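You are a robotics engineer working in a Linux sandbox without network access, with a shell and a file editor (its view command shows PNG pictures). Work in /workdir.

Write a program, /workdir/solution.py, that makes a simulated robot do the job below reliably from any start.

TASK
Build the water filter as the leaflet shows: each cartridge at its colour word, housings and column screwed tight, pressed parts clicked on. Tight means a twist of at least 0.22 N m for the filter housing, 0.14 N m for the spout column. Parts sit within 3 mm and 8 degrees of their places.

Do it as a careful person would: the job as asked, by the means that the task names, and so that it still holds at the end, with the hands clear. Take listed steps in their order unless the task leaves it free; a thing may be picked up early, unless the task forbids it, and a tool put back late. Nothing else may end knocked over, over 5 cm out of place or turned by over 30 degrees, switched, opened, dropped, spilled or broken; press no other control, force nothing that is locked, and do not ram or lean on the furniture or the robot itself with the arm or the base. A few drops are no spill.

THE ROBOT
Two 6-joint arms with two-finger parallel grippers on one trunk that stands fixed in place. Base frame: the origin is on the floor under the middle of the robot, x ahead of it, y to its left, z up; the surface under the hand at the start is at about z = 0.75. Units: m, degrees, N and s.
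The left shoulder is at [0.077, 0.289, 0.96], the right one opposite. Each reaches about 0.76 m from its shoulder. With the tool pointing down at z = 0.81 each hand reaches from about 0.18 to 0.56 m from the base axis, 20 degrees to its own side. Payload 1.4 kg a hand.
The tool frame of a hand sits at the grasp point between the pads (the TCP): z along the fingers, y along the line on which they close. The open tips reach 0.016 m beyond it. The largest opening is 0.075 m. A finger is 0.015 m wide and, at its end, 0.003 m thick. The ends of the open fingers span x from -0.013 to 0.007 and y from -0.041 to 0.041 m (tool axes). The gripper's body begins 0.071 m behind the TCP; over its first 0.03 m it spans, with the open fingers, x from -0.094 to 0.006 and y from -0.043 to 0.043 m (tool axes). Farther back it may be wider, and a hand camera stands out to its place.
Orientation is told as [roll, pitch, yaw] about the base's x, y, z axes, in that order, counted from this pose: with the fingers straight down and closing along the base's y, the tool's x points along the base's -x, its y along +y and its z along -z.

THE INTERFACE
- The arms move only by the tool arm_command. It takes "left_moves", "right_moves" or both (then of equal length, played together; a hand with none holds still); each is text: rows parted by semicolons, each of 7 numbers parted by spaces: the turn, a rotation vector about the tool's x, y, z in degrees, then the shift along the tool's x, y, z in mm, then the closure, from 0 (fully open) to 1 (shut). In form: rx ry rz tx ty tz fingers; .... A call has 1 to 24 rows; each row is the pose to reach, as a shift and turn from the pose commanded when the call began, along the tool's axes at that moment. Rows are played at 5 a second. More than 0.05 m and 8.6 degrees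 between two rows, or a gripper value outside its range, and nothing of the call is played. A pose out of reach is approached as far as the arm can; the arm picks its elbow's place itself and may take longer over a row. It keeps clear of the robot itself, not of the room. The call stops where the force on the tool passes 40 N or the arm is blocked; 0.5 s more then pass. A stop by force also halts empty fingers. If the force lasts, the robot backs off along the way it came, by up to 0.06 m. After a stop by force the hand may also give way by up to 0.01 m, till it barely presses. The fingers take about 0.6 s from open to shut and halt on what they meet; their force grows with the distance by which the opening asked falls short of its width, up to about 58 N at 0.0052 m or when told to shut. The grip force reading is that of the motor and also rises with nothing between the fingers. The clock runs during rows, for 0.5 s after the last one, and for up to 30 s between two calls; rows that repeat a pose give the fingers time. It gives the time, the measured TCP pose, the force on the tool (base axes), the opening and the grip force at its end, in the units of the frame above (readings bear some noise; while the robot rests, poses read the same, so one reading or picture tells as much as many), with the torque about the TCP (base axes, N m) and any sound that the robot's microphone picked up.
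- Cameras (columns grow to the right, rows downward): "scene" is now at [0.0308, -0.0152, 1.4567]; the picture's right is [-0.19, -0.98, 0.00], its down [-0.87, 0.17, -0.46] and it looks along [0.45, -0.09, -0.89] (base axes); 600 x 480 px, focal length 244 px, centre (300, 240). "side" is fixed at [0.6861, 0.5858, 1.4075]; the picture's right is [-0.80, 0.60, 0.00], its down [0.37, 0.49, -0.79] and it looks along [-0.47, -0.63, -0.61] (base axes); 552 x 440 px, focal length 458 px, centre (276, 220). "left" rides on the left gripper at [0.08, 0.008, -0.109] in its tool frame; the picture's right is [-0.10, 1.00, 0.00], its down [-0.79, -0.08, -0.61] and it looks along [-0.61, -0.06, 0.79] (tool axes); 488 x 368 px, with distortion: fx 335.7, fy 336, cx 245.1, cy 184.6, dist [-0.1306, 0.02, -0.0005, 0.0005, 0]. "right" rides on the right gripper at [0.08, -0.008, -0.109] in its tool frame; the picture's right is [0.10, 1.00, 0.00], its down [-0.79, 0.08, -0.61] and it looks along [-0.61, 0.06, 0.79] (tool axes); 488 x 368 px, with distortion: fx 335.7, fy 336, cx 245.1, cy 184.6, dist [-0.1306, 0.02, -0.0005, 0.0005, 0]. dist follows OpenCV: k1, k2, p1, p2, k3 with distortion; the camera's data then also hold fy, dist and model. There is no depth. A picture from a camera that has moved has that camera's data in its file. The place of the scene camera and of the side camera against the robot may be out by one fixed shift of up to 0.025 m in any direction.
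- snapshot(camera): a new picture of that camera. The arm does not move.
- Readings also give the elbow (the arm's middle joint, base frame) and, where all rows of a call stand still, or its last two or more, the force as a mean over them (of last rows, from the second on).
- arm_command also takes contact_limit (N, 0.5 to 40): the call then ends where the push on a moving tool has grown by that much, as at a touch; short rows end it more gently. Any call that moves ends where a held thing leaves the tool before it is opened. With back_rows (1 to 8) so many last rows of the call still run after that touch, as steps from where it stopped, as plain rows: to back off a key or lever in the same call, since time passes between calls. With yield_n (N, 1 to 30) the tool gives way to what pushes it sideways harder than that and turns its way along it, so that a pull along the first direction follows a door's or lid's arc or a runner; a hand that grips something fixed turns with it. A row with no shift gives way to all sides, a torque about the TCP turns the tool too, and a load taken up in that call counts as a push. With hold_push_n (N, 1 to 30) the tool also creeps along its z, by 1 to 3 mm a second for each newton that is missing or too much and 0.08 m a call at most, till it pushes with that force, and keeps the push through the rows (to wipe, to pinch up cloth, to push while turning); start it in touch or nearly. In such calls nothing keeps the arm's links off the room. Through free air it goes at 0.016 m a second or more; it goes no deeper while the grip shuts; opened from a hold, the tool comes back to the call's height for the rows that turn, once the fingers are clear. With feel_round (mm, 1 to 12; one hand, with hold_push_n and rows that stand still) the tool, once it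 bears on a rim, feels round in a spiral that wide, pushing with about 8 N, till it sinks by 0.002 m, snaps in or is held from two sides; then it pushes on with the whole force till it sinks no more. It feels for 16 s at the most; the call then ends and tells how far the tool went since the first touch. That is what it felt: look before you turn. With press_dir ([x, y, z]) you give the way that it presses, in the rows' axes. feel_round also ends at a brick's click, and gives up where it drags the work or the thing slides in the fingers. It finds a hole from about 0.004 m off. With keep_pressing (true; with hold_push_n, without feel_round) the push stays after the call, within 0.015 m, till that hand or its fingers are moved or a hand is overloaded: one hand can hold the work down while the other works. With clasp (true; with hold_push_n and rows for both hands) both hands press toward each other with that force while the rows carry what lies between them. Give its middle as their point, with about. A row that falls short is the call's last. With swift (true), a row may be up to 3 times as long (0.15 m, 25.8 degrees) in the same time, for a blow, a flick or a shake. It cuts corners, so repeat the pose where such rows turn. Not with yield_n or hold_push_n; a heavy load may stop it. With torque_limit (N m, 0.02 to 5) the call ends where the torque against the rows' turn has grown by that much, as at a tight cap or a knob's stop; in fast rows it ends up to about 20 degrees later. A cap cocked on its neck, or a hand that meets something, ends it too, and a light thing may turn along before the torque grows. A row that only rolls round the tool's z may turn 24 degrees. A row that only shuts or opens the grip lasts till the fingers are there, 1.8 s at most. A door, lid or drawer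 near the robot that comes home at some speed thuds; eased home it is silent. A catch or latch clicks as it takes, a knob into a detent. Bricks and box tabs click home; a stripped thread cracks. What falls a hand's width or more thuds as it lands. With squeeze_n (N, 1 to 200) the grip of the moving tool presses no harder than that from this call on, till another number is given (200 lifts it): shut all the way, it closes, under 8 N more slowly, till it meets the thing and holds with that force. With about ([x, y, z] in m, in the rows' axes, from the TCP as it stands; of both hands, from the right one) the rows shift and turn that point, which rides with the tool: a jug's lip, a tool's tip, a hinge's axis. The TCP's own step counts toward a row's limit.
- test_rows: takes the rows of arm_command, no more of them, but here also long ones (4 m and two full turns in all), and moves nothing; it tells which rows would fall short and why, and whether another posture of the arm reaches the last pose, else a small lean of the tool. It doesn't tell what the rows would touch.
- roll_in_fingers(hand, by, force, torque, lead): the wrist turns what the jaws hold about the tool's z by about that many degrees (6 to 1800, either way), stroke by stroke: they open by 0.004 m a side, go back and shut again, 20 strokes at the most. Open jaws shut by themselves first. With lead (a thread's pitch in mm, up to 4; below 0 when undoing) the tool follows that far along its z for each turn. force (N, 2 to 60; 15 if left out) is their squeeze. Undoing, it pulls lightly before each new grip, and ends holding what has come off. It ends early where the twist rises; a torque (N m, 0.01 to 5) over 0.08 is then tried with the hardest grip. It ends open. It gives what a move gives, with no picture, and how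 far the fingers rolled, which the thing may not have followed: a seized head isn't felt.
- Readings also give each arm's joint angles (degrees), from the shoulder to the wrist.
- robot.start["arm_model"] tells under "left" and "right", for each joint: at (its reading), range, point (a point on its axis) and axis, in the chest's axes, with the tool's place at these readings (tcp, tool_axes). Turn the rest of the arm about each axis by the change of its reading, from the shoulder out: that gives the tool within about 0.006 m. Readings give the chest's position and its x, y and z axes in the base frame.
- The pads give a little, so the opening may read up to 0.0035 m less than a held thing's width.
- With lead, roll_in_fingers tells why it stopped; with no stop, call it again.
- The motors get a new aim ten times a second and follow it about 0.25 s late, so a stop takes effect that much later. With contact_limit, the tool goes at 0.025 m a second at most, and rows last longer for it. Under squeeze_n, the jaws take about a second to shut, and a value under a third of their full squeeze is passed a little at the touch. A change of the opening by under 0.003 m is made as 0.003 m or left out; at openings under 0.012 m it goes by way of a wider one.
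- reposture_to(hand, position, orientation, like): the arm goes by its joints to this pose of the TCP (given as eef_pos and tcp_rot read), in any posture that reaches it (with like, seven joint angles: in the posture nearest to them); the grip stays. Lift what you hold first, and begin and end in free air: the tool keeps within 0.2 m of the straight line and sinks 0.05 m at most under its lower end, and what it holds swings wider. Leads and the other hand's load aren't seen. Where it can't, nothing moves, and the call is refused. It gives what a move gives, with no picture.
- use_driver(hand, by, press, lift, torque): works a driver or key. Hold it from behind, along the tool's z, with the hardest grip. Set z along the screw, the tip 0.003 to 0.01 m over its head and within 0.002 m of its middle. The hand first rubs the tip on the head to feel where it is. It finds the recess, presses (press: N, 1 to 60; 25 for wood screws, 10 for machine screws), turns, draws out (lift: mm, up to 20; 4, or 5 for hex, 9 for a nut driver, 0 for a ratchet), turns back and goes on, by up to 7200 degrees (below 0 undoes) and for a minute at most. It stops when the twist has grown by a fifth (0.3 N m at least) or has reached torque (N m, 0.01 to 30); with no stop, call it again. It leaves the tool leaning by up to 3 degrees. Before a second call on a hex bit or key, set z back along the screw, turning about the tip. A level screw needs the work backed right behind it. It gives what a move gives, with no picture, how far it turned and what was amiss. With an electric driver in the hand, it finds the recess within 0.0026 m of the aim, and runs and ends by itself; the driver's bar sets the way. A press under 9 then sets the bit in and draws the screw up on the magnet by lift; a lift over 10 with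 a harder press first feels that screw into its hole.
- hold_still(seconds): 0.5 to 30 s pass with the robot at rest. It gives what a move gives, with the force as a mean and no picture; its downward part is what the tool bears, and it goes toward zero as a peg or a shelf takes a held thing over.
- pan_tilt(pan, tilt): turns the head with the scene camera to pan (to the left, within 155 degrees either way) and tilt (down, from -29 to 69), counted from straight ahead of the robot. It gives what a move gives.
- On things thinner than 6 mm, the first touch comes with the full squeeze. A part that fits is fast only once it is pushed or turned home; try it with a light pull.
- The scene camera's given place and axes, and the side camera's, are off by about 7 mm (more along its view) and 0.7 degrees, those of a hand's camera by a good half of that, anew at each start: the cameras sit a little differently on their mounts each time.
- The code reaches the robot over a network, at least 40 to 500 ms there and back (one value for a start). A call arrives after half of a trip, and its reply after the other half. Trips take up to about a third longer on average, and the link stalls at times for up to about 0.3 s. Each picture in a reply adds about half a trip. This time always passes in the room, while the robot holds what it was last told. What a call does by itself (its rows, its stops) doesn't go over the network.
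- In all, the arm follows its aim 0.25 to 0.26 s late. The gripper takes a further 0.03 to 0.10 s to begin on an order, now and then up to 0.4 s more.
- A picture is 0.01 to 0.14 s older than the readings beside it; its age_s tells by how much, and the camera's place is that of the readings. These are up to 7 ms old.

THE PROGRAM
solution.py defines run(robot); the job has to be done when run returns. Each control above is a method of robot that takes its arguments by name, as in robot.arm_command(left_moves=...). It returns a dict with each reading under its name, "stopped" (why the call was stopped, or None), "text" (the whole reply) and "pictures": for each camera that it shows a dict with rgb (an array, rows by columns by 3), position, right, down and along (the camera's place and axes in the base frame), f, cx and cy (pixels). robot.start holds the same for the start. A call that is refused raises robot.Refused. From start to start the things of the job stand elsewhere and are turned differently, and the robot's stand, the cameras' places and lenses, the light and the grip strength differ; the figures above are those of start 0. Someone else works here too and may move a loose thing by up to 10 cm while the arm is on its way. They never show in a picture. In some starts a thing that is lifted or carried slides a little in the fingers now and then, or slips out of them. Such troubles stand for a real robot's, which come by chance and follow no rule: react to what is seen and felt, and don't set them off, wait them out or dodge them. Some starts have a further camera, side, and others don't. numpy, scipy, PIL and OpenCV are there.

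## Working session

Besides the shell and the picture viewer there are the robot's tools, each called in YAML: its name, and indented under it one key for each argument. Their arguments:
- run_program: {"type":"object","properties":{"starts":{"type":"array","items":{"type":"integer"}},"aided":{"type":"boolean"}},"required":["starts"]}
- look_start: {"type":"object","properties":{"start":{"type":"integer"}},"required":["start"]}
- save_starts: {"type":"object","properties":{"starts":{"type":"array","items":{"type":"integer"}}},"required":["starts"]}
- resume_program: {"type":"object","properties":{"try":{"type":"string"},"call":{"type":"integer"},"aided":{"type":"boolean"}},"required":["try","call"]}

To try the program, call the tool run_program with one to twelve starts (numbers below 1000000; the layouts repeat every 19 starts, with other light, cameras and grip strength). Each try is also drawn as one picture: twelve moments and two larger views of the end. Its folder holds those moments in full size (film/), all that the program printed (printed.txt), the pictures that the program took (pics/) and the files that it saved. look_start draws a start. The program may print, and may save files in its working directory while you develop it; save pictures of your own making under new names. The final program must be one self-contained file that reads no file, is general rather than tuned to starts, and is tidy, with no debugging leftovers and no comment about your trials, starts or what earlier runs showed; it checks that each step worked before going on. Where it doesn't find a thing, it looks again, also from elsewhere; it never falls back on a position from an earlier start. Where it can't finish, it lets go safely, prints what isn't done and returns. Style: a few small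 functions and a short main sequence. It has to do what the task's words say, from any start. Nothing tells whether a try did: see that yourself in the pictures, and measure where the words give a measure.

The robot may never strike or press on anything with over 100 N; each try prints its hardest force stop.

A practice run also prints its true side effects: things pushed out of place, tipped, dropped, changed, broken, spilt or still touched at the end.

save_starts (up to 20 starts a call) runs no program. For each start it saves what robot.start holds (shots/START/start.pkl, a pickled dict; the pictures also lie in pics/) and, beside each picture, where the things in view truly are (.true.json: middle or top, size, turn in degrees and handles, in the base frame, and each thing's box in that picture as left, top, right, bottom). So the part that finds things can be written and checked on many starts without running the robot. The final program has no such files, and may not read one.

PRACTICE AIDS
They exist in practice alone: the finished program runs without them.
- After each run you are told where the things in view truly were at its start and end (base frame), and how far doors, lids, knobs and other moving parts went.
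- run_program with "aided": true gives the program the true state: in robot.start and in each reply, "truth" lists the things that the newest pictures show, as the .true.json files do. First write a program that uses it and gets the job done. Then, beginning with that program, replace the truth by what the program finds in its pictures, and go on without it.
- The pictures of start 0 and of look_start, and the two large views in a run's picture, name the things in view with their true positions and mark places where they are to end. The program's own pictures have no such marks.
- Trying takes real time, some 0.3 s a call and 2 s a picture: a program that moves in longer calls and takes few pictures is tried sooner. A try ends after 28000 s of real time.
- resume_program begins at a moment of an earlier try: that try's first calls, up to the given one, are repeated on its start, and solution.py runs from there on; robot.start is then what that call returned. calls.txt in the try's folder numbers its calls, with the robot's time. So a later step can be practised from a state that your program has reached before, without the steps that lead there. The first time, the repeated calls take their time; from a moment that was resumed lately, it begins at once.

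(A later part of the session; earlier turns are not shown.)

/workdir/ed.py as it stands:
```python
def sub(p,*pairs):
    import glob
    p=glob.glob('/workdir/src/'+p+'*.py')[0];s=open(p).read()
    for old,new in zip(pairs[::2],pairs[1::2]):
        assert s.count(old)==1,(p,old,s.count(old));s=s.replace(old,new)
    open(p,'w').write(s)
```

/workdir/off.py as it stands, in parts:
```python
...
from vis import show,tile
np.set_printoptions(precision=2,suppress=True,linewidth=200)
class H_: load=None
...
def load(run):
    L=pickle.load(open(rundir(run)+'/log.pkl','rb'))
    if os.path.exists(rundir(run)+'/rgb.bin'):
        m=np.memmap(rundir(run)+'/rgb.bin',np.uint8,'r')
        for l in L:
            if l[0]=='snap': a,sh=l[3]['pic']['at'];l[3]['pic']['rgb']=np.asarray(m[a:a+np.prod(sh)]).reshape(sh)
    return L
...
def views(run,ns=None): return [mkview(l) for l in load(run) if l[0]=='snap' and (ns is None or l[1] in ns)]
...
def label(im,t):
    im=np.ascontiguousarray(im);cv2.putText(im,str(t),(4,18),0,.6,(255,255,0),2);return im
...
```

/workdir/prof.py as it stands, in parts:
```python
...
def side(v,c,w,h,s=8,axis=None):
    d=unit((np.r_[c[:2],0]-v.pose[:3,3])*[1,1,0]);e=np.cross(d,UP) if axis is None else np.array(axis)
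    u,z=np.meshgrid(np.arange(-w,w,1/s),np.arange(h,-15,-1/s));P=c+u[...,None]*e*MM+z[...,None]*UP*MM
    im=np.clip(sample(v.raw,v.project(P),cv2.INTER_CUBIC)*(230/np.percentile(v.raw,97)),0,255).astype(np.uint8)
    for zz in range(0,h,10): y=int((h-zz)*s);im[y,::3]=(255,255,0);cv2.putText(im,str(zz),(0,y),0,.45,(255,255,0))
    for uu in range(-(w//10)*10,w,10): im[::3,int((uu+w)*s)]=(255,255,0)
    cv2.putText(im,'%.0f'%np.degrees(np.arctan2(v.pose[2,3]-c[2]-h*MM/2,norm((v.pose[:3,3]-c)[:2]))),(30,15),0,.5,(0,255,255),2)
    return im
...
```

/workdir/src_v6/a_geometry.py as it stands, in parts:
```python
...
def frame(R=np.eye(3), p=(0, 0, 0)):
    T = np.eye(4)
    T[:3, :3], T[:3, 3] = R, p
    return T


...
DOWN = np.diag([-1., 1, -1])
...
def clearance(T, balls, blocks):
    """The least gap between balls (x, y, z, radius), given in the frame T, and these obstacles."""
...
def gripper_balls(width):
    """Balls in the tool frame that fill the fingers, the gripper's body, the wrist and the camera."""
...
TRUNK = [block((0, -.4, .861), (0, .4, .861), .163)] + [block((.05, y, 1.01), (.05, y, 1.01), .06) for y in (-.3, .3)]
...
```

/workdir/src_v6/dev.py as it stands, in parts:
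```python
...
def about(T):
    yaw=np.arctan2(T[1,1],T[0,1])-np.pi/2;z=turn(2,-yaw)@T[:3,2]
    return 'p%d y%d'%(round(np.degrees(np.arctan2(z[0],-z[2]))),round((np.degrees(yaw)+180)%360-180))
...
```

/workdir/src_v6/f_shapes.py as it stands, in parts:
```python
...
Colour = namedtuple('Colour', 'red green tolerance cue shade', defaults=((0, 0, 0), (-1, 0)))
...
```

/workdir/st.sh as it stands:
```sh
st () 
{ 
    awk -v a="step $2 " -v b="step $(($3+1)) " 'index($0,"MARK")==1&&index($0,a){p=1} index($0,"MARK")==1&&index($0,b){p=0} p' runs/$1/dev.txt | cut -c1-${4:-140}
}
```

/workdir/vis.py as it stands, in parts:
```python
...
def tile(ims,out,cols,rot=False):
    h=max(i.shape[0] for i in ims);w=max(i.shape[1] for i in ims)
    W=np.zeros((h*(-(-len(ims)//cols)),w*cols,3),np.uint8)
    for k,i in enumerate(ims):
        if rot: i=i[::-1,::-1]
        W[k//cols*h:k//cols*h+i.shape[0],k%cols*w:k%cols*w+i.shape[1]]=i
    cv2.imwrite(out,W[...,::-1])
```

View /workdir/v/a.png

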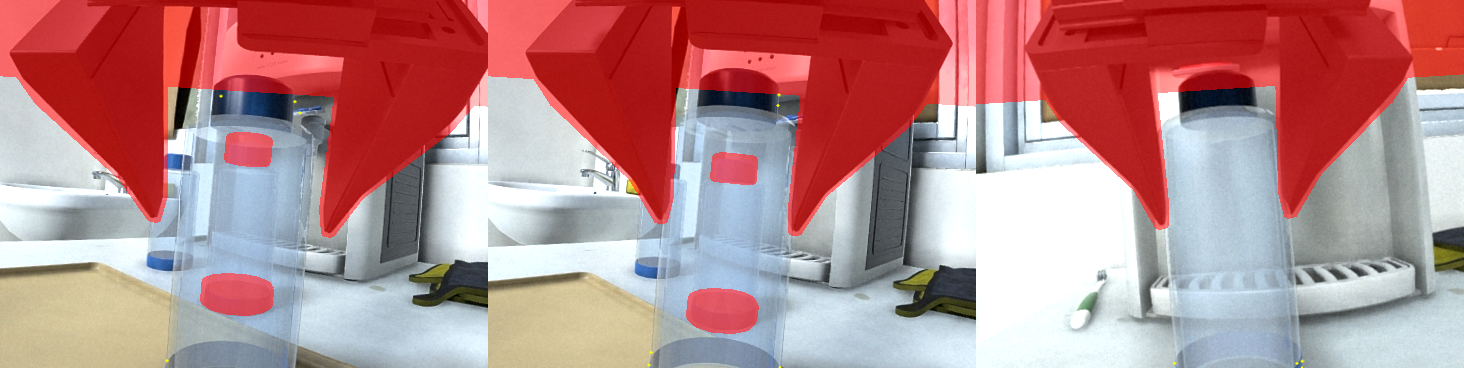

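```bash
cd /workdir && python3 - <<'E'
from ed import sub
sub('d_',"(-52, 12, -54, 19), (-64, 12, -60, 21)","(-52, 12, -54, 19), (-75, 12, -60, 24)","for x in (10, -60) for y in (-75, 75) for z in (-61, -75)","for x in (6, -60) for y in (-75, 75) for z in (-65, -80)")
sub('f_',"BLUE = Colour(-.14, -.23, .13, (.9, 0, -.9))","BLUE = Colour(-.14, -.23, .13, (1.1, 0, -.7))")
E
cat > t39.py <<'E'
from off import *
ims=[]
for run,ns in [('028_start127',(393,787)),('028_start102',(718,711)),('028_start111',(501,956)),('028_start129',(355,)),('028_start117',(658,))]:
  for v in views(run,ns):
    im=np.clip(v.raw*1.3,0,255).astype(np.uint8);im[v.free<.3]=(im[v.free<.3]*.7+[70,0,0]).astype(np.uint8)
    ims.append(label(im[::-1,::-1][:260],v.side))
tile(ims,'v/a.png',3)
E
python3 t39.py; python3 t31.py 028_start127 028_start115 028_start102| cut -c1-190
```

```text
127 402 housing p48 y29 lv87 q0.29 e0.36 l0.43 [ 0.  0. -0.] r-0.5 | q0.31 e0.39 l0.37 [-5. -2.  4.] r3.1  truth (array([ 6.,  4., 14.]), 9) 0.2s
127 523 housing p46 y0 lv87 q0.29 e0.37 l0.44 [-1.  0.  2.] r0.9 | q0.29 e0.37 l0.43 [-1. -1. -1.] r0.2  truth (array([ 7.,  0., 13.]), 10) 0.2s
127 527 housing p46 y0 lv88 q0.29 e0.36 l0.44 [-0. -1.  0.] r0.7 | q0.30 e0.37 l0.45 [-1. -0.  0.] r1.0  truth (array([ 6.,  2., 15.]), 10) 0.2s
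127 643 housing p47 y26 lv88 q0.27 e0.33 l0.43 [-0. -0. -1.] r0.0 | q0.27 e0.34 l0.44 [-1. -0. -1.] r0.1  truth (array([ 6.,  3., 15.]), 9) 0.2s
127 795 housing p45 y-16 lv87 q0.28 e0.35 l0.41 [-0.  0. -0.] r-0.3 | q0.28 e0.35 l0.41 [ 0.  0. -0.] r-0.4  truth (array([ 5.,  0., 14.]), 11) 0.2s
115 163 orange  p60 y-8 lv52 q0.27 e0.72 l0.64 [ 1. -0.  1.] r-0.2 | q0.27 e0.72 l0.64 [ 1. -1.  1.] r-0.3  truth (array([-1.,  4., -0.]), 2) 0.2s
115 369 housing p50 y38 lv73 q0.16 e0.20 l0.19 [-2. -1. -0.] r0.7 | q0.77 e0.80 l0.74 [ -2.  -1. -30.] r-0.5 SLID truth (array([1., 6., 0.]), 0) 0.2s
115 373 housing p46 y23 lv102 q0.64 e0.66 l0.65 [-5. -1. -0.] r2.4 | q0.63 e0.66 l0.62 [-9. -3. -0.] r4.3  truth (array([ 1.,  7., -1.]), 4) 0.2s
115 442 housing p62 y32 lv117 q0.64 e0.75 l0.71 [ 1.  0. -4.] r-0.1 | q0.65 e0.77 l0.74 [-1. -2. -4.] r1.0  truth (array([-0.,  5., -0.]), 1) 0.2s
115 508 housing p47 y-3 lv72 q0.42 e0.53 l0.53 [ 4.  0. -1.] r-2.2 | q0.45 e0.56 l0.61 [ 4.  0. -2.] r-2.6  truth (array([-0.,  4.,  0.]), 2) 0.2s
115 639 column p41 y-23 lv36 q0.35 e0.58 l0.48 [-0. -0. -1.] r0.8 | q0.34 e0.57 l0.48 [-0. -0. -1.] r1.2  truth None 0.2s
115 642 column p40 y29 lv36 q0.42 e0.61 l0.54 [ 1.  0. -1.] r1.1 | q0.44 e0.45 l0.37 [  4.   2. -21.] r-7.2  truth None 0.2s
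102 491 housing p46 y-5 lv65 q0.73 e0.76 l0.70 [3. 0. 1.] r-1.2 | q0.73 e0.76 l0.70 [3. 0. 1.] r-1.4  truth (array([ 2., -0., -2.]), 2) 0.2s
102 630 column p41 y-14 lv37 q0.32 e0.53 l0.45 [ 0. -0.  0.] r1.1 | q0.32 e0.54 l0.45 [ 0. -0.  0.] r0.9  truth None 0.2s
102 632 column p42 y29 lv37 q0.31 e0.58 l0.53 [-0.  0. -0.] r0.7 | q0.44 e0.45 l0.43 [  4.   2. -22.] r-6.1  truth None 0.2s
102 718 spout p23 y1 lv45 q0.48 e0.48 l0.17 [2. 1. 2.] r0.3 | q0.53 e0.53 l0.35 [-3.  1.  8.] r-3.4 SLID truth None 0.5s
```

View /workdir/v/a.png

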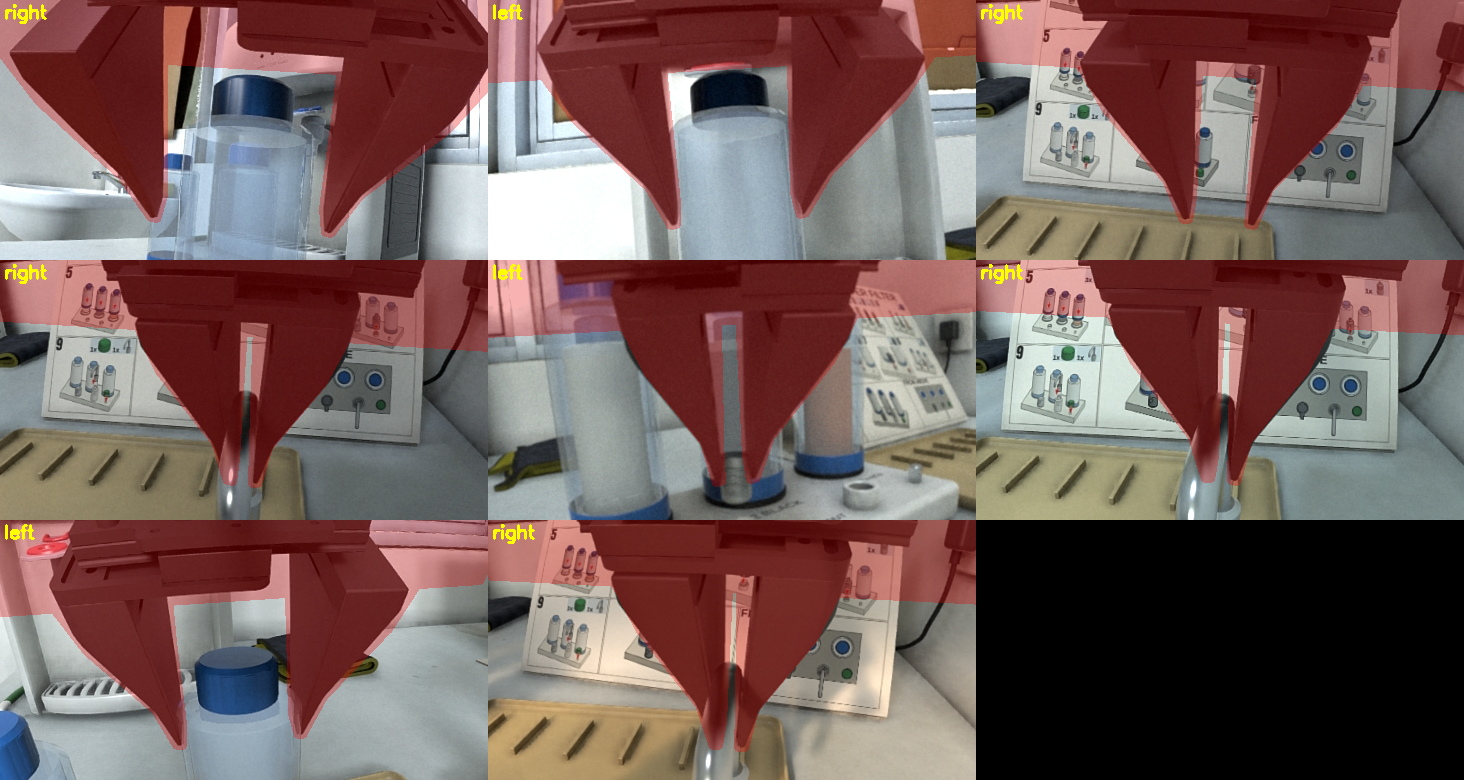

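```bash
cd /workdir && sed -i 's/for y in (-75, 75) for z in (-65, -80)/for y in (-75, 75) for z in (-66.5, -80)/' src/d_rig.py && cat > t40.py <<'E'
from off import *
run=sys.argv[1];a,b=map(int,sys.argv[2].split('-'))
for l in load(run):
    if l[0]=='snap' and a<=l[1]<=b:
        print('#%d'%l[1],[(t['name'][-9:],t['centre'],t['yaw'],t['tilt'],t.get('foot_top_z')) for t in l[3]['truth'] if any(k in t['name'] for k in sys.argv[3:])])
E
python3 t40.py 028_start127 795-923 housing | cut -c1-260; ls runs/028_start127; tail -30 runs/028_start127/printed.txt | cut -c1-250; sed -n '/#837/,/MISHAP/p' runs/028_start127/dev.txt | head -16 | cut -c1-150
```

```text
#795 [('sing seal', [0.565, -0.166, 0.782], -94.0, 0, [0.78, 0.784]), ('sing seal', [0.564, -0.085, 0.782], -5.0, 0, [0.78, 0.784]), ('sing seal', [0.563, -0.002, 0.782], -147.0, 0, [0.78, 0.785]), ('r housing', [0.561, 0.001, 0.976], 98.0, 11, [0.904, 1.048])
#835 [('sing seal', [0.565, -0.166, 0.782], -94.0, 0, [0.78, 0.784]), ('sing seal', [0.564, -0.085, 0.782], -5.0, 0, [0.78, 0.784]), ('sing seal', [0.563, -0.002, 0.782], -147.0, 0, [0.78, 0.785]), ('r housing', [0.563, -0.003, 0.851], 55.0, 0, [0.785, 0.918])
#837 [('sing seal', [0.565, -0.166, 0.782], -94.0, 0, [0.78, 0.784]), ('sing seal', [0.564, -0.085, 0.782], -5.0, 0, [0.78, 0.784]), ('sing seal', [0.563, -0.002, 0.782], -147.0, 0, [0.78, 0.785]), ('r housing', [0.563, -0.003, 0.851], 55.0, 0, [0.785, 0.918])
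#883 [('sing seal', [0.565, -0.166, 0.782], -94.0, 0, [0.78, 0.784]), ('sing seal', [0.564, -0.084, 0.782], -5.0, 0, [0.78, 0.784]), ('sing seal', [0.562, -0.002, 0.782], 174.0, 0, [0.78, 0.785]), ('r housing', [0.562, -0.002, 0.856], 158.0, 0, [0.79, 0.923]),
#891 [('sing seal', [0.565, -0.166, 0.782], -94.0, 0, [0.78, 0.784]), ('sing seal', [0.564, -0.084, 0.782], -5.0, 0, [0.78, 0.784]), ('sing seal', [0.562, -0.002, 0.782], 174.0, 0, [0.78, 0.785]), ('r housing', [0.562, -0.002, 0.856], 158.0, 0, [0.79, 0.923]),
#899 [('sing seal', [0.565, -0.166, 0.782], -94.0, 0, [0.78, 0.784]), ('sing seal', [0.564, -0.084, 0.782], -5.0, 0, [0.78, 0.784]), ('sing seal', [0.562, -0.002, 0.782], 174.0, 0, [0.78, 0.785]), ('r housing', [0.562, -0.002, 0.856], 158.0, 0, [0.79, 0.923]),
#907 [('sing seal', [0.565, -0.166, 0.782], -94.0, 0, [0.78, 0.784]), ('sing seal', [0.564, -0.084, 0.782], -5.0, 0, [0.78, 0.784]), ('sing seal', [0.562, -0.002, 0.782], 174.0, 0, [0.78, 0.785]), ('r housing', [0.562, -0.002, 0.856], 159.0, 0, [0.79, 0.923]),
#915 [('sing seal', [0.565, -0.166, 0.782], -94.0, 0, [0.78, 0.784]), ('sing seal', [0.564, -0.084, 0.782], -5.0, 0, [0.78, 0.784]), ('sing seal', [0.562, -0.002, 0.782], 174.0, 0, [0.78, 0.785]), ('r housing', [0.562, -0.002, 0.856], 159.0, 0, [0.79, 0.923]),
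calls.txt
dev.txt
film
film.png
log.pkl
pics
printed.txt
rgb.bin
solution.py
Stopped: the housing did not come tight. Not mounted: housing, strainer, limiter, elbow, column, knob, spout
    #837 fit housing  q 0.75 seen 1.00 [ 0.1 -0.   0. ] [ 0.4 -0.6 -8.5] z 784.5
    stroke False 0..120 turned 165 False [-0.07, -0.03, -0.01] [-4.1 -0.4  2.2] 
    stroke False 0..120 turned 285 False [-0.06, -0.02, -0.01] [-4.8  0.4  2.5] 
    stroke False 0..120 turned 406 False [-0.04, -0.04, -0.01] [-0.3  0.3 -2.7] 
    stroke False 0..120 turned 526 False [-0.01, -0.01, -0.02] [-1.9  1.  -1. ] 
    stroke False 0..120 turned 646 False [-0.08, -0.02, 0.02] [-2.7 -1.   0.5] 
    stroke False 0..120 turned 767 False [-0.05, 0.03, -0.01] [-3.  -2.7  2.3] 
    stroke False 0..120 turned 887 False [-0.04, -0.04, 0.0] [-1.1 -1.4  0.1] 
    stroke False 0..120 turned 1007 False [-0.18, 0.06, 0.06] [-0.2 -2.5  3. ] 
    stroke False 0..120 turned 1127 False [-0.07, 0.29, -0.03] [-2.6 -5.3  3.3] 
    stroke False 0..120 turned 1247 False [-0.16, 0.19, 0.12] [-2.1 -4.7  2.6] 
    stroke False 0..120 turned 1367 False [-0.1, 0.33, 0.03] [-1.4 -2.7  2. ] 
    stroke False 0..120 turned 1487 False [-0.11, 0.18, 0.08] [-1.3 -2.4  1.4] 
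  MISHAP the housing did not come tight
```

```bash
cd /workdir && . ./st.sh; grep -E "found|MISSING" runs/028_start100/dev.txt | head -22 | awk '{printf "%s; ", $0}'; echo; st 028_start100 15 16 200 | grep -v offset | head -90; python3 - <<'E'
import pickle,glob,json
for f in glob.glob('/workdir/shots/5/pics/*.true.json')[:1]+glob.glob('/workdir/shots/100/pics/*.true.json'): print(f)
E
```

```text
  found housing 0.47 [406. 299. 754.] 0;   found housing 0.44 [430. 482. 754.] 0;   found housing 0.39 [399. 212. 754.] 0;   found orange cartridge 0.40 [310. 397. 754.] 0;   found black cartridge 0.50 [298. 218. 754.] 0;   found white cartridge 0.37 [304. 308. 754.] 0;   found cap 0.42 [210. 310. 754.] 0;   found cap 0.41 [204. 220. 754.] 0;   found cap 0.34 [213. 403. 754.] 0;   found knob 0.50 [ 210. -320.  754.] 0;   found limiter 0.41 [ 300. -184.  754.] 0;   found seal 0.53 [ 408. -376.  759.] 0;   found seal 0.51 [ 378. -202.  759.] 0;   found seal 0.48 [ 408. -284.  759.] 0;   found column 0.53 [ 270. -248.  754.] 0;   found elbow 0.38 [ 222. -248.  754.] 180;   found strainer 0.37 [ 204. -182.  754.] 0;   found spout 0.49 [ 312. -391.  754.] 174;   found cap 0.40 [270. 375. 754.] 0; 
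MARK 612 t=1218 step 15 elbow cpu 96
  plan elbow [ 222. -248.  754.] 12.8 right RELAY p0 y0 p0 y-45 level 14
   #613 1226s   {'right hand out of reach, approached as far as the arm can': "row 24 (row 24: the arm would meet the robot's body; short by 0.02 m and 1.0 degrees)"}
   #614 1227s   {'right hand out of reach, approached as far as the arm can': "row 1 (row 1: the arm would meet the robot's body; short by 0.023 m and 1.0 degrees)"}
    #615 fit elbow  q 0.59 seen 1.00 [-0. -0. -7.] [-3.3 -0.8  0.3] z 754.0
   #616 1228s   {'right hand out of reach, approached as far as the arm can': "row 1 (row 1: the arm would meet the robot's body; short by 0.007 m and 1.0 degrees)"}
   #617 1229s   {'right hand out of reach, approached as far as the arm can': "row 1 (row 1: the arm would meet the robot's body; short by 0.007 m and 1.0 degrees)"}
    #618 fit elbow  q 0.59 seen 1.00 [ 0.  -0.1  2.9] [-0.2  0.2  0.7] z 754.4
   #619 1230s   {'right hand out of reach, approached as far as the arm can': "row 1 (row 1: the arm would meet the robot's body; short by 0.007 m and 1.0 degrees)"}
   at grasp [ -0.2   0.6  -4.1  -0.1   0.8 -60.7]
   width 45.6 of 29.0
  MISHAP the fingers missed the elbow
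  plan elbow [ 219. -248.  754.] 17.4 right RELAY p0 y-14 p0 y35 level 22
    #628 fit elbow  q 0.59 seen 1.00 [-0.  -0.1 11.1] [ 0.2 -0.1 -0.3] z 753.4
    #631 fit elbow  q 0.55 seen 0.71 [ 0.1 -0.1 -0.1] [-0.3  0.7 -1.1] z 752.6
   at grasp [ 0.5  0.6  0.1  1.5 -2.1  0.4]
   width 27.6 of 29.0
   lag 1.3
   #634 1252s   {'right hand out of reach, approached as far as the arm can': "row 1 (row 1: the arm would meet the robot's body; short by 0.02 m and 0.0 degrees)"}
    #635 fit elbow held q 0.63 seen 0.74 [ 0.5 -0.5 -7.4] [-0.2  0.1 -0.9] z 785.3
    #635 fit elbow held q 0.63 seen 0.74 [ 0.5 -1.  -7.2] [-0.2  0.1 -1.1] z 785.1
   put down [-0.4  0.1  0.2 -1.6 -0.1 -0.8]
  plan elbow [ 303. -186.  754.] 4.9 right direct p41 y55 p41 y103 level 22
    #642 fit elbow  q 0.55 seen 0.32 [-0.   0.   6.8] [ 0.3 -1.   0.1] z 753.8
    #645 fit elbow  q 0.00 seen 0.00 [0. 0. 0.] [0. 0. 0.] z 753.7
   at grasp [0.1 0.2 0.2 0.2 0.5 0.1]
   width 27.3 of 29.0
   lag -1.4
    #649 fit elbow held q 0.72 seen 0.72 [ -0.1  -0.5 -11.8] [-0.7  0.8 -0.7] z 811.6
    #649 fit elbow held q 0.72 seen 0.72 [ -0.   -0.6 -12. ] [-0.6  0.7 -0.7] z 811.6
    base True [-0.1 -0.8  0.1]
    #651 fit elbow held q 0.70 seen 0.72 [ 0.2  0.2 -0.9] [0.1 0.1 0. ] z 812.1
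    #651 fit elbow held q 0.70 seen 0.70 [ 0.1  0.4 -7.7] [0.1 0.2 0.1] z 812.2
    base True [-0.2 -0.1 -1.3]
     peck tries 2 miss [-0.5 -1. ] depth 0.6
     peck tries 1 miss [-0.1  1. ] depth 0.8
     peck tries 2 miss [-0.7  0.1] depth 0.7
     peck tries 1 miss [-0.8  0.1] depth 7.1
    pushed [-0.2  0.3  0.1 -1.7 -0.6 -0. ]
    push 8 [0, 0] -1.2  [0.8, -0.7, 9.9] [-0.08, 0.05, -0.03]
    push 12 [0, 0] -1.7  [0.1, -1.2, 14.0] [0.02, 0.06, -0.02]
   #669 1310s   {'heard': 'snap'}
    push 16 [0, 0] -3.3 snap [0.1, 1.4, 18.3] [-0.17, 0.16, 0.01]
    eased [-0.3  0.3 -0.1 -1.8 -0.4 -0.7]
    base True [0.  0.1 0. ]
    #674 fit elbow  q 0.70 seen 1.00 [ 0.2 -0.6  0.2] [-0.7  1.1 -0.4] z 779.6
MARK 674 t=1316 step 16 column cpu 108
  plan column [ 270. -248.  754.] 4.3 right direct p34 y59 p34 y107 level 42
    #676 fit column  q 0.16 seen 0.78 [ 0.1 -0.  -0. ] [ 13.3 -13.9  -0.6] z 753.1
    #678 fit column  q 0.34 seen 1.00 [ 0. -0. -0.] [4.3 3.9 0.6] z 754.3
    #682 fit column  q 0.41 seen 1.00 [0.  0.1 0. ] [ 1.5  3.  -1.2] z 752.5
   at grasp [-0.2  0.2  0.6  1.8  0.4 -0.1]
   width 0.0 of 29.6
  MISHAP the fingers missed the column
  plan column [ 276. -241.  752.] 5.0 right direct p34 y-60 p34 y107 level 42
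    #694 fit column  q 0.06 seen 0.81 [-0.1 -0.   0. ] [ 9.  10.5 -0.8] z 752.9
    #696 fit column  q 0.37 seen 1.00 [ 0.   0.1 -0. ] [14.6 -1.7  0.1] z 753.8
  plan column [ 291. -242.  754.] 4.7 right direct p41 y-61 p41 y92 level 34
    #699 fit column  q 0.06 seen 0.76 [ 0. -0.  0.] [-6.1  7.7 -2.2] z 751.5
    #702 fit column  q 0.31 seen 1.00 [ 0. -0.  0.] [5.5 5.  0.8] z 754.5
    #704 fit column  q 0.26 seen 0.99 [-0.1 -0.1 -0. ] [-5.4 14.2 -0.8] z 752.9
    #706 fit column  q 0.34 seen 1.00 [ 0.1 -0.1  0. ] [ 2.9 -5.8 -1.6] z 752.1
    #711 fit column  q 0.24 seen 1.00 [-0.  0. -0.] [ 3.6 -2.8 -0.7] z 753.0
   at grasp [-0.   0.2  0.1 -0.8 -0.8 -0.1]
   width 0.0 of 29.6
  MISHAP the fingers missed the column
  plan column [ 294. -248.  752.] 6.3 right direct p34 y-77 p34 y107 level 42
    #721 fit column  q 0.07 seen 0.81 [-0.1 -0.  -0. ] [ 8.5  7.  -0.4] z 753.3
    #724 fit column  q 0.34 seen 1.00 [0.  0.1 0. ] [ 2.2 10.7  0.3] z 754.0
  plan column [ 296. -237.  754.] 6.5 right direct p34 y45 p34 y107 level 42
    #726 fit column  q 0.15 seen 0.80 [ 0.  -0.1  0. ] [ -2.6 -12.3  -1.4] z 752.3
    #728 fit column  q 0.36 seen 1.00 [-0.1  0.1  0. ] [ 1.7 -0.  -0.1] z 753.6
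    #732 fit column  q 0.33 seen 1.00 [-0.   0.1  0. ] [-1.  -3.   0.9] z 754.6
   at grasp [ 0.1  0.1  0.   0.5 -0.5 -0.2]
   width 0.0 of 29.6
  MISHAP the fingers missed the column
  plan column [ 298. -237.  754.] 6.5 right direct p34 y-75 p34 y107 level 42
    #743 fit column  q 0.06 seen 0.77 [ 0.  -0.1  0. ] [-7.  11.9 -2.6] z 751.1
    #746 fit column  q 0.41 seen 1.00 [-0.1 -0.1  0. ] [-0.9  0.8 -0. ] z 753.7
    #751 fit column  q 0.12 seen 1.00 [ 0.1 -0.  -0. ] [ 0.9 -1.2  0.8] z 754.5
   at grasp [-0.   0.1 -0.2 -0.9 -0.9  0.7]
   width 0.0 of 29.6
  MISHAP the fingers missed the column
  plan column [ 297. -237.  754.] 6.9 right direct p27 y-45 p27 y77 level 42
    #761 fit column  q 0.19 seen 0.77 [-0.1 -0.1 -0. ] [-12.2  13.1  -2.4] z 751.3
    #763 fit column  q 0.36 seen 1.00 [-0.1 -0.2  0. ] [ 1.2  0.5 -0.8] z 752.9
    #767 fit column  q 0.06 seen 1.00 [ 0.1  0.  -0. ] [-0.2 -1.6  0.4] z 754.1
   at grasp [ 0.3  0.3 -0.3 -0.2  0.7  0.8]
   width 0.0 of 29.6
  MISHAP the fingers missed the column
/workdir/shots/5/pics/000_side.true.json
```

```bash
cd /workdir && python3 off.py 028_start100 615,618,631,635,642,676,678,682,696 3 1; sed -n '613,619p' runs/028_start100/calls.txt | cut -c1-300
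```

```text
[615, 618, 631, 635, 642, 676, 678, 682, 696]
613 1226.5 s arm_command
614 1227.3 s arm_command
615 1227.4 s snapshot
616 1228.5 s arm_command
617 1229.2 s arm_command
618 1229.3 s snapshot
619 1230.3 s arm_command
```

View /workdir/v/a.png

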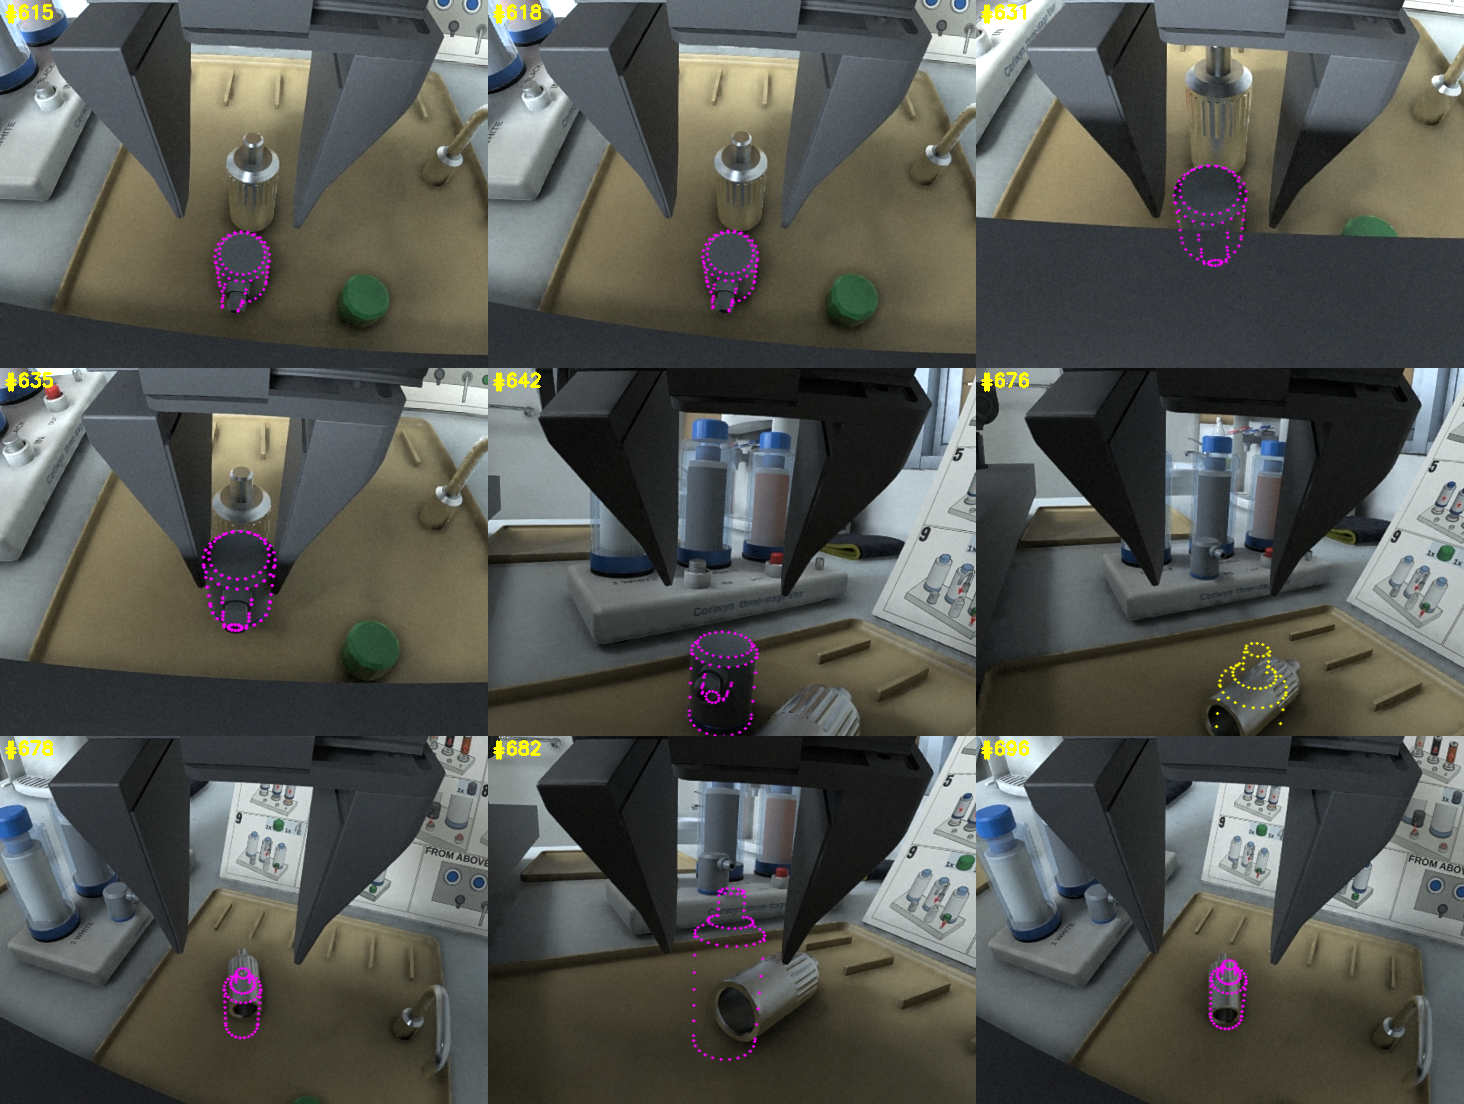

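```bash
cd /workdir && cat > t41.py <<'E'
from off import *
import re
for run in sys.argv[1:]:
    L=load(run);prev={}
    for l in L:
        if l[0]!='call': continue
        r=l[4];bad=[(k,v) for k,v in r.items() if 'out of reach' in k]
        for side in('left','right'):
            if side+'_moves' in l[3]:
                T=frame(Rotation.from_euler('xyz',r[side+'_tcp_rot'],degrees=True).as_matrix()@DOWN,r[side+'_eef_pos'])
                if bad and 'body' in str(bad[0][1]):
                    rows=np.array([[float(x) for x in row.split()] for row in l[3][side+'_moves'].split(';')])
                    k=int(re.search(r'row (\d+):',bad[0][1]).group(1))
                    print(run[-3:],l[1],side[0],T[:3,3].round(3),about(T),'w%.0f'%(r[side+'_width']*1000),'gap %.0f'%(1000*clearance(T,gripper_balls(round(r[side+'_width'],3))[18:],TRUNK)),'q',np.round(r[side+'_joint angles']).astype(int)[[0,1,3,4,5,6]],'row %d/%d'%(k,len(rows)),rows[k-1,3:6].round(),re.search('short by ([\d.]+)',bad[0][1]).group(1),'moved',((T[:3,3]-prev[side][:3,3])*1000).round())
                prev[side]=T
E
python3 t41.py $(cd runs; ls -d 02[3-8]_*) 2>&1 | cut -c1-200 | head -70
```

```text
/workdir/t41.py:14: SyntaxWarning: invalid escape sequence '\d'
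  print(run[-3:],l[1],side[0],T[:3,3].round(3),about(T),'w%.0f'%(r[side+'_width']*1000),'gap %.0f'%(1000*clearance(T,gripper_balls(round(r[side+'_width'],3))[18:],TRUNK)),'q',np.round(r[side+'_joint a
t38 8 r [ 0.21 -0.2   0.95] p23 y36 w75 gap -4 q [ 36 -34 136  54  90  -1] row 4/6 [ 99.  -1. -37.] 0.012 moved [-69. -48.  24.]
t38 252 r [ 0.3 -0.2  0.8] p38 y38 w25 gap 1 q [ 18  -2 161 -15  79 -16] row 1/4 [28.  6. -1.] 0.025 moved [ 0.  0. -0.]
t38 253 r [ 0.3 -0.2  0.8] p38 y38 w25 gap 1 q [ 18  -2 161 -15  78 -16] row 1/5 [37. 10. -4.] 0.04 moved [ 0. -0.  0.]
t38 254 r [ 0.3 -0.2  0.8] p38 y38 w25 gap 1 q [ 18  -2 161 -15  78 -16] row 1/6 [34.  9. -3.] 0.035 moved [0. 0. 0.]
t38 255 r [ 0.3 -0.2  0.8] p38 y38 w25 gap 1 q [ 18  -2 161 -15  78 -16] row 1/7 [31.  8. -3.] 0.032 moved [0. 0. 0.]
t38 256 r [ 0.3 -0.2  0.8] p38 y38 w25 gap 1 q [ 18  -2 161 -15  78 -16] row 1/7 [36.  9. -4.] 0.037 moved [0. 0. 0.]
t38 257 r [ 0.3 -0.2  0.8] p38 y38 w25 gap 1 q [ 18  -2 161 -15  78 -16] row 1/8 [33.  9. -4.] 0.034 moved [0. 0. 0.]
t38 328 r [ 0.3 -0.2  0.8] p45 y53 w24 gap 24 q [ 10   0 163 -19  61 -34] row 1/4 [24. 11. -1.] 0.016 moved [-1. -1. -1.]
t38 329 r [ 0.3 -0.2  0.8] p45 y53 w24 gap 24 q [ 10   0 163 -19  61 -34] row 1/6 [28. 15. -3.] 0.032 moved [0. 0. 0.]
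t38 330 r [ 0.3 -0.2  0.8] p45 y53 w24 gap 24 q [ 10   0 163 -19  61 -34] row 1/7 [26. 14. -3.] 0.029 moved [0. 0. 0.]
t38 331 r [ 0.3 -0.2  0.8] p45 y53 w24 gap 24 q [ 10   0 163 -19  61 -34] row 1/7 [30. 16. -4.] 0.034 moved [0. 0. 0.]
t38 332 r [ 0.3 -0.2  0.8] p45 y53 w24 gap 24 q [ 10   0 163 -19  61 -34] row 1/8 [28. 15. -3.] 0.033 moved [0. 0. 0.]
Traceback (most recent call last):
  File "/workdir/t41.py", line 4, in <module>
    L=load(run);prev={}
  File "/workdir/off.py", line 9, in load
    L=pickle.load(open(rundir(run)+'/log.pkl','rb'))
                  ~~~~^^^^^^^^^^^^^^^^^^^^^^^^^^^^^
FileNotFoundError: [Errno 2] No such file or directory: '/workdir/runs/024_start57/log.pkl'
```

```bash
cd /workdir && sed -i "s/^np.set_printoptions(precision=2/np.set_printoptions(precision=3/" off.py && sed -i "s/    L=load(run);prev={}/    if not os.path.exists(rundir(run)+'\/log.pkl'): continue\n    L=load(run);prev={};np.set_printoptions(precision=3)/; s/re.search('short/re.search(r'short/" t41.py; python3 t41.py $(cd runs; ls -d 02[4-8]_*) 2>&1 | cut -c1-200 | awk '{k=$1 $4 $5 $6 $7} k!=p{print} {p=k}' | head -60; grep -c "out of reach" runs/028_*/dev.txt; grep -h "out of reach" runs/028_*/dev.txt | sed 's/.*(row [0-9]*: //; s/;.*//' | sort | uniq -c
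```

```text
t61 306 r [ 0.238 -0.296  0.888] p10 y-17 w0 gap 7 q [ -1 -18 140  48  91  16] row 4/8 [ 39. -20. -36.] 0.017 moved [-31.   0.  23.]
t61 458 r [ 0.211 -0.262  0.894] p24 y-13 w0 gap 1 q [ 28 -31 147  51 112  37] row 9/24 [-12. -22.   7.] 0.007 moved [ -4. -25.  -1.]
t68 466 r [ 0.219 -0.336  0.902] p7 y-1 w0 gap -11 q [ -6 -20 138  54  95  -6] row 11/24 [  2. -17.   7.] 0.001 moved [ 8. -9. -3.]
100 224 l [0.184 0.377 0.91 ] p6 y14 w41 gap -7 q [-28 -23 138  59  89 -14] row 14/18 [   5.  -36. -109.] 0.004 moved [-24. -19. 108.]
100 226 l [0.183 0.378 0.91 ] p6 y15 w41 gap -7 q [-29 -23 138  59  89 -14] row 1/14 [-3. -0.  5.] 0.005 moved [-1.  1.  0.]
100 230 l [0.176 0.378 0.915] p5 y19 w0 gap -0 q [-29 -24 138  61  92 -10] row 8/11 [ 11. -28. -46.] 0.007 moved [-17. -22.  35.]
100 232 l [0.182 0.379 0.914] p4 y23 w0 gap 0 q [-29 -21 136  61  92  -7] row 2/14 [-13.   2.   4.] 0.003 moved [ 6.  2. -1.]
100 242 l [0.203 0.309 0.906] p-2 y-9 w40 gap 3 q [  2 -15 135  62  93  -6] row 10/23 [  8.  -6. -99.] 0.003 moved [ -2.  -4. 100.]
100 268 l [0.172 0.369 0.94 ] p7 y33 w0 gap 21 q [-30 -28 134  68  92   2] row 21/22 [189. 379. -23.] 0.012 moved [-210.  364.   13.]
100 486 l [0.234 0.224 0.949] p28 y-25 w33 gap -12 q [ 24 -36 138  51  90  -1] row 10/13 [ 212.  -98. -137.] 0.007 moved [-221. -135.   25.]
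100 516 l [0.215 0.198 0.953] p27 y-34 w33 gap -9 q [ 33 -37 137  52  90   0] row 12/14 [ 277.  -70. -171.] 0.018 moved [-309.  -23.   31.]
106 195 l [0.261 0.25  0.897] p22 y-15 w55 gap 10 q [ 15 -23 142  39  91   0] row 1/7 [5. 0. 8.] 0.005 moved [-0.  1. -5.]
106 196 l [0.26  0.25  0.896] p22 y-15 w55 gap 10 q [ 15 -23 142  39  91   0] row 1/20 [ 5. -0.  6.] 0.006 moved [-0.  0. -1.]
106 198 l [0.26  0.25  0.895] p22 y-15 w55 gap 9 q [ 15 -23 143  39  91   0] row 1/19 [ 5. -0.  7.] 0.008 moved [-1. -0. -1.]
106 251 l [0.172 0.157 0.878] p-8 y3 w40 gap 23 q [ 37  -4 134  54  84  40] row 9/12 [ 0. 20. 30.] 0.018 moved [ 7. 16. -8.]
106 255 l [0.171 0.16  0.879] p-8 y3 w40 gap 24 q [ 37  -4 134  55  84  40] row 21/24 [-5. -8. 27.] 0.022 moved [-6. -6. -3.]
106 256 l [0.17  0.16  0.879] p-8 y3 w40 gap 23 q [ 37  -4 134  55  84  40] row 1/9 [-1.  0.  8.] 0.006 moved [-1.  0. -1.]
106 268 l [0.166 0.161 0.88 ] p-9 y4 w40 gap 25 q [ 37  -4 134  56  83  40] row 2/7 [-9. -3. 44.] 0.018 moved [  0.  -1. -24.]
106 272 l [0.17  0.16  0.879] p-8 y4 w40 gap 23 q [ 37  -4 134  55  84  40] row 21/24 [-5. -4. 29.] 0.02 moved [-5. -5. -6.]
106 285 l [0.166 0.162 0.88 ] p-9 y5 w40 gap 24 q [ 36  -4 134  56  83  41] row 2/7 [-5.  0. 44.] 0.02 moved [ -4.   2. -24.]
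106 289 l [0.171 0.158 0.878] p-8 y4 w40 gap 23 q [ 37  -3 134  55  84  40] row 21/24 [-5. -4. 30.] 0.02 moved [-2. -8. -7.]
106 290 l [0.17  0.158 0.878] p-8 y4 w40 gap 23 q [ 37  -3 134  55  84  40] row 1/9 [-1.  0.  8.] 0.008 moved [-0.  0.  0.]
106 302 l [0.168 0.16  0.88 ] p-9 y4 w40 gap 24 q [ 37  -4 134  56  83  41] row 2/7 [-7.  4. 45.] 0.016 moved [ -2.   3. -24.]
106 306 l [0.171 0.159 0.879] p-8 y4 w40 gap 23 q [ 37  -4 134  55  84  40] row 21/24 [-7. -6. 27.] 0.02 moved [-5. -7. -3.]
106 308 l [0.171 0.16  0.878] p-8 y4 w40 gap 23 q [ 37  -4 134  55  84  40] row 1/24 [1. 2. 7.] 0.007 moved [-0.  1. -1.]
100 239 l [0.21  0.394 0.784] p36 y109 w41 gap 10 q [-12   5 153  30 125  98] row 2/4 [ 3. -1.  6.] 0.006 moved [ 1.  1. -1.]
100 251 l [0.208 0.393 0.785] p36 y110 w40 gap 10 q [-12   6 152  31 125 100] row 2/4 [ 3. -0.  6.] 0.007 moved [-0.  0. -1.]
100 263 l [0.201 0.31  0.822] p6 y-55 w41 gap 5 q [  2 -14 154  38  83 -52] row 24/24 [ 47. -54.  95.] 0.02 moved [-11. -43. -84.]
100 264 l [0.201 0.309 0.822] p6 y-55 w41 gap 5 q [  2 -14 154  38  83 -52] row 1/1 [ 2.  0. 21.] 0.022 moved [-0. -0. -0.]
100 289 l [0.206 0.394 0.804] p28 y95 w41 gap 8 q [-20  -7 156  28 118  74] row 1/3 [ 5. -1.  9.] 0.009 moved [-0. -0. -2.]
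100 299 l [0.203 0.394 0.832] p28 y95 w42 gap 11 q [-20 -13 152  38 118  74] row 2/12 [4. 4. 6.] 0.007 moved [-1.  1.  0.]
100 613 r [ 0.22  -0.25   0.848] p1 y2 w46 gap 10 q [ 14  -6 142  44  90  13] row 24/24 [ 203.  106. -158.] 0.02 moved [-204. -181.    6.]
100 614 r [ 0.219 -0.25   0.848] p0 y2 w46 gap 10 q [ 14  -6 142  44  90  13] row 1/1 [ 1. -1. 23.] 0.023 moved [-0. -0.  0.]
100 616 r [ 0.22  -0.25   0.847] p1 y2 w46 gap 10 q [ 14  -6 142  43  90  13] row 1/6 [-0. -1.  8.] 0.007 moved [ 0.  0. -1.]
100 617 r [ 0.219 -0.25   0.846] p1 y2 w46 gap 10 q [ 14  -6 142  43  90  13] row 1/17 [ 4. -1.  6.] 0.007 moved [-0. -0. -0.]
100 634 r [ 0.22  -0.253  0.824] p2 y-2 w28 gap 9 q [ 13  -3 146  36  91  15] row 1/16 [ -0.  -0. -20.] 0.02 moved [0. 0. 0.]
114 523 r [ 0.204 -0.336  0.927] p8 y-5 w46 gap 7 q [-13 -25 135  62  89  -8] row 9/14 [  15.   17. -105.] 0.007 moved [-19.   9. 100.]
114 529 r [ 0.194 -0.339  0.926] p6 y-2 w0 gap 9 q [-13 -25 136  64  90 -10] row 10/13 [ 11.  31. -37.] 0.005 moved [-18.  16.  34.]
runs/028_start100/dev.txt:15
runs/028_start102/dev.txt:0
runs/028_start106/dev.txt:0
runs/028_start107/dev.txt:0
runs/028_start111/dev.txt:0
runs/028_start114/dev.txt:2
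runs/028_start115/dev.txt:0
runs/028_start117/dev.txt:0
runs/028_start127/dev.txt:0
runs/028_start129/dev.txt:0
     17 the arm would meet the robot's body
```

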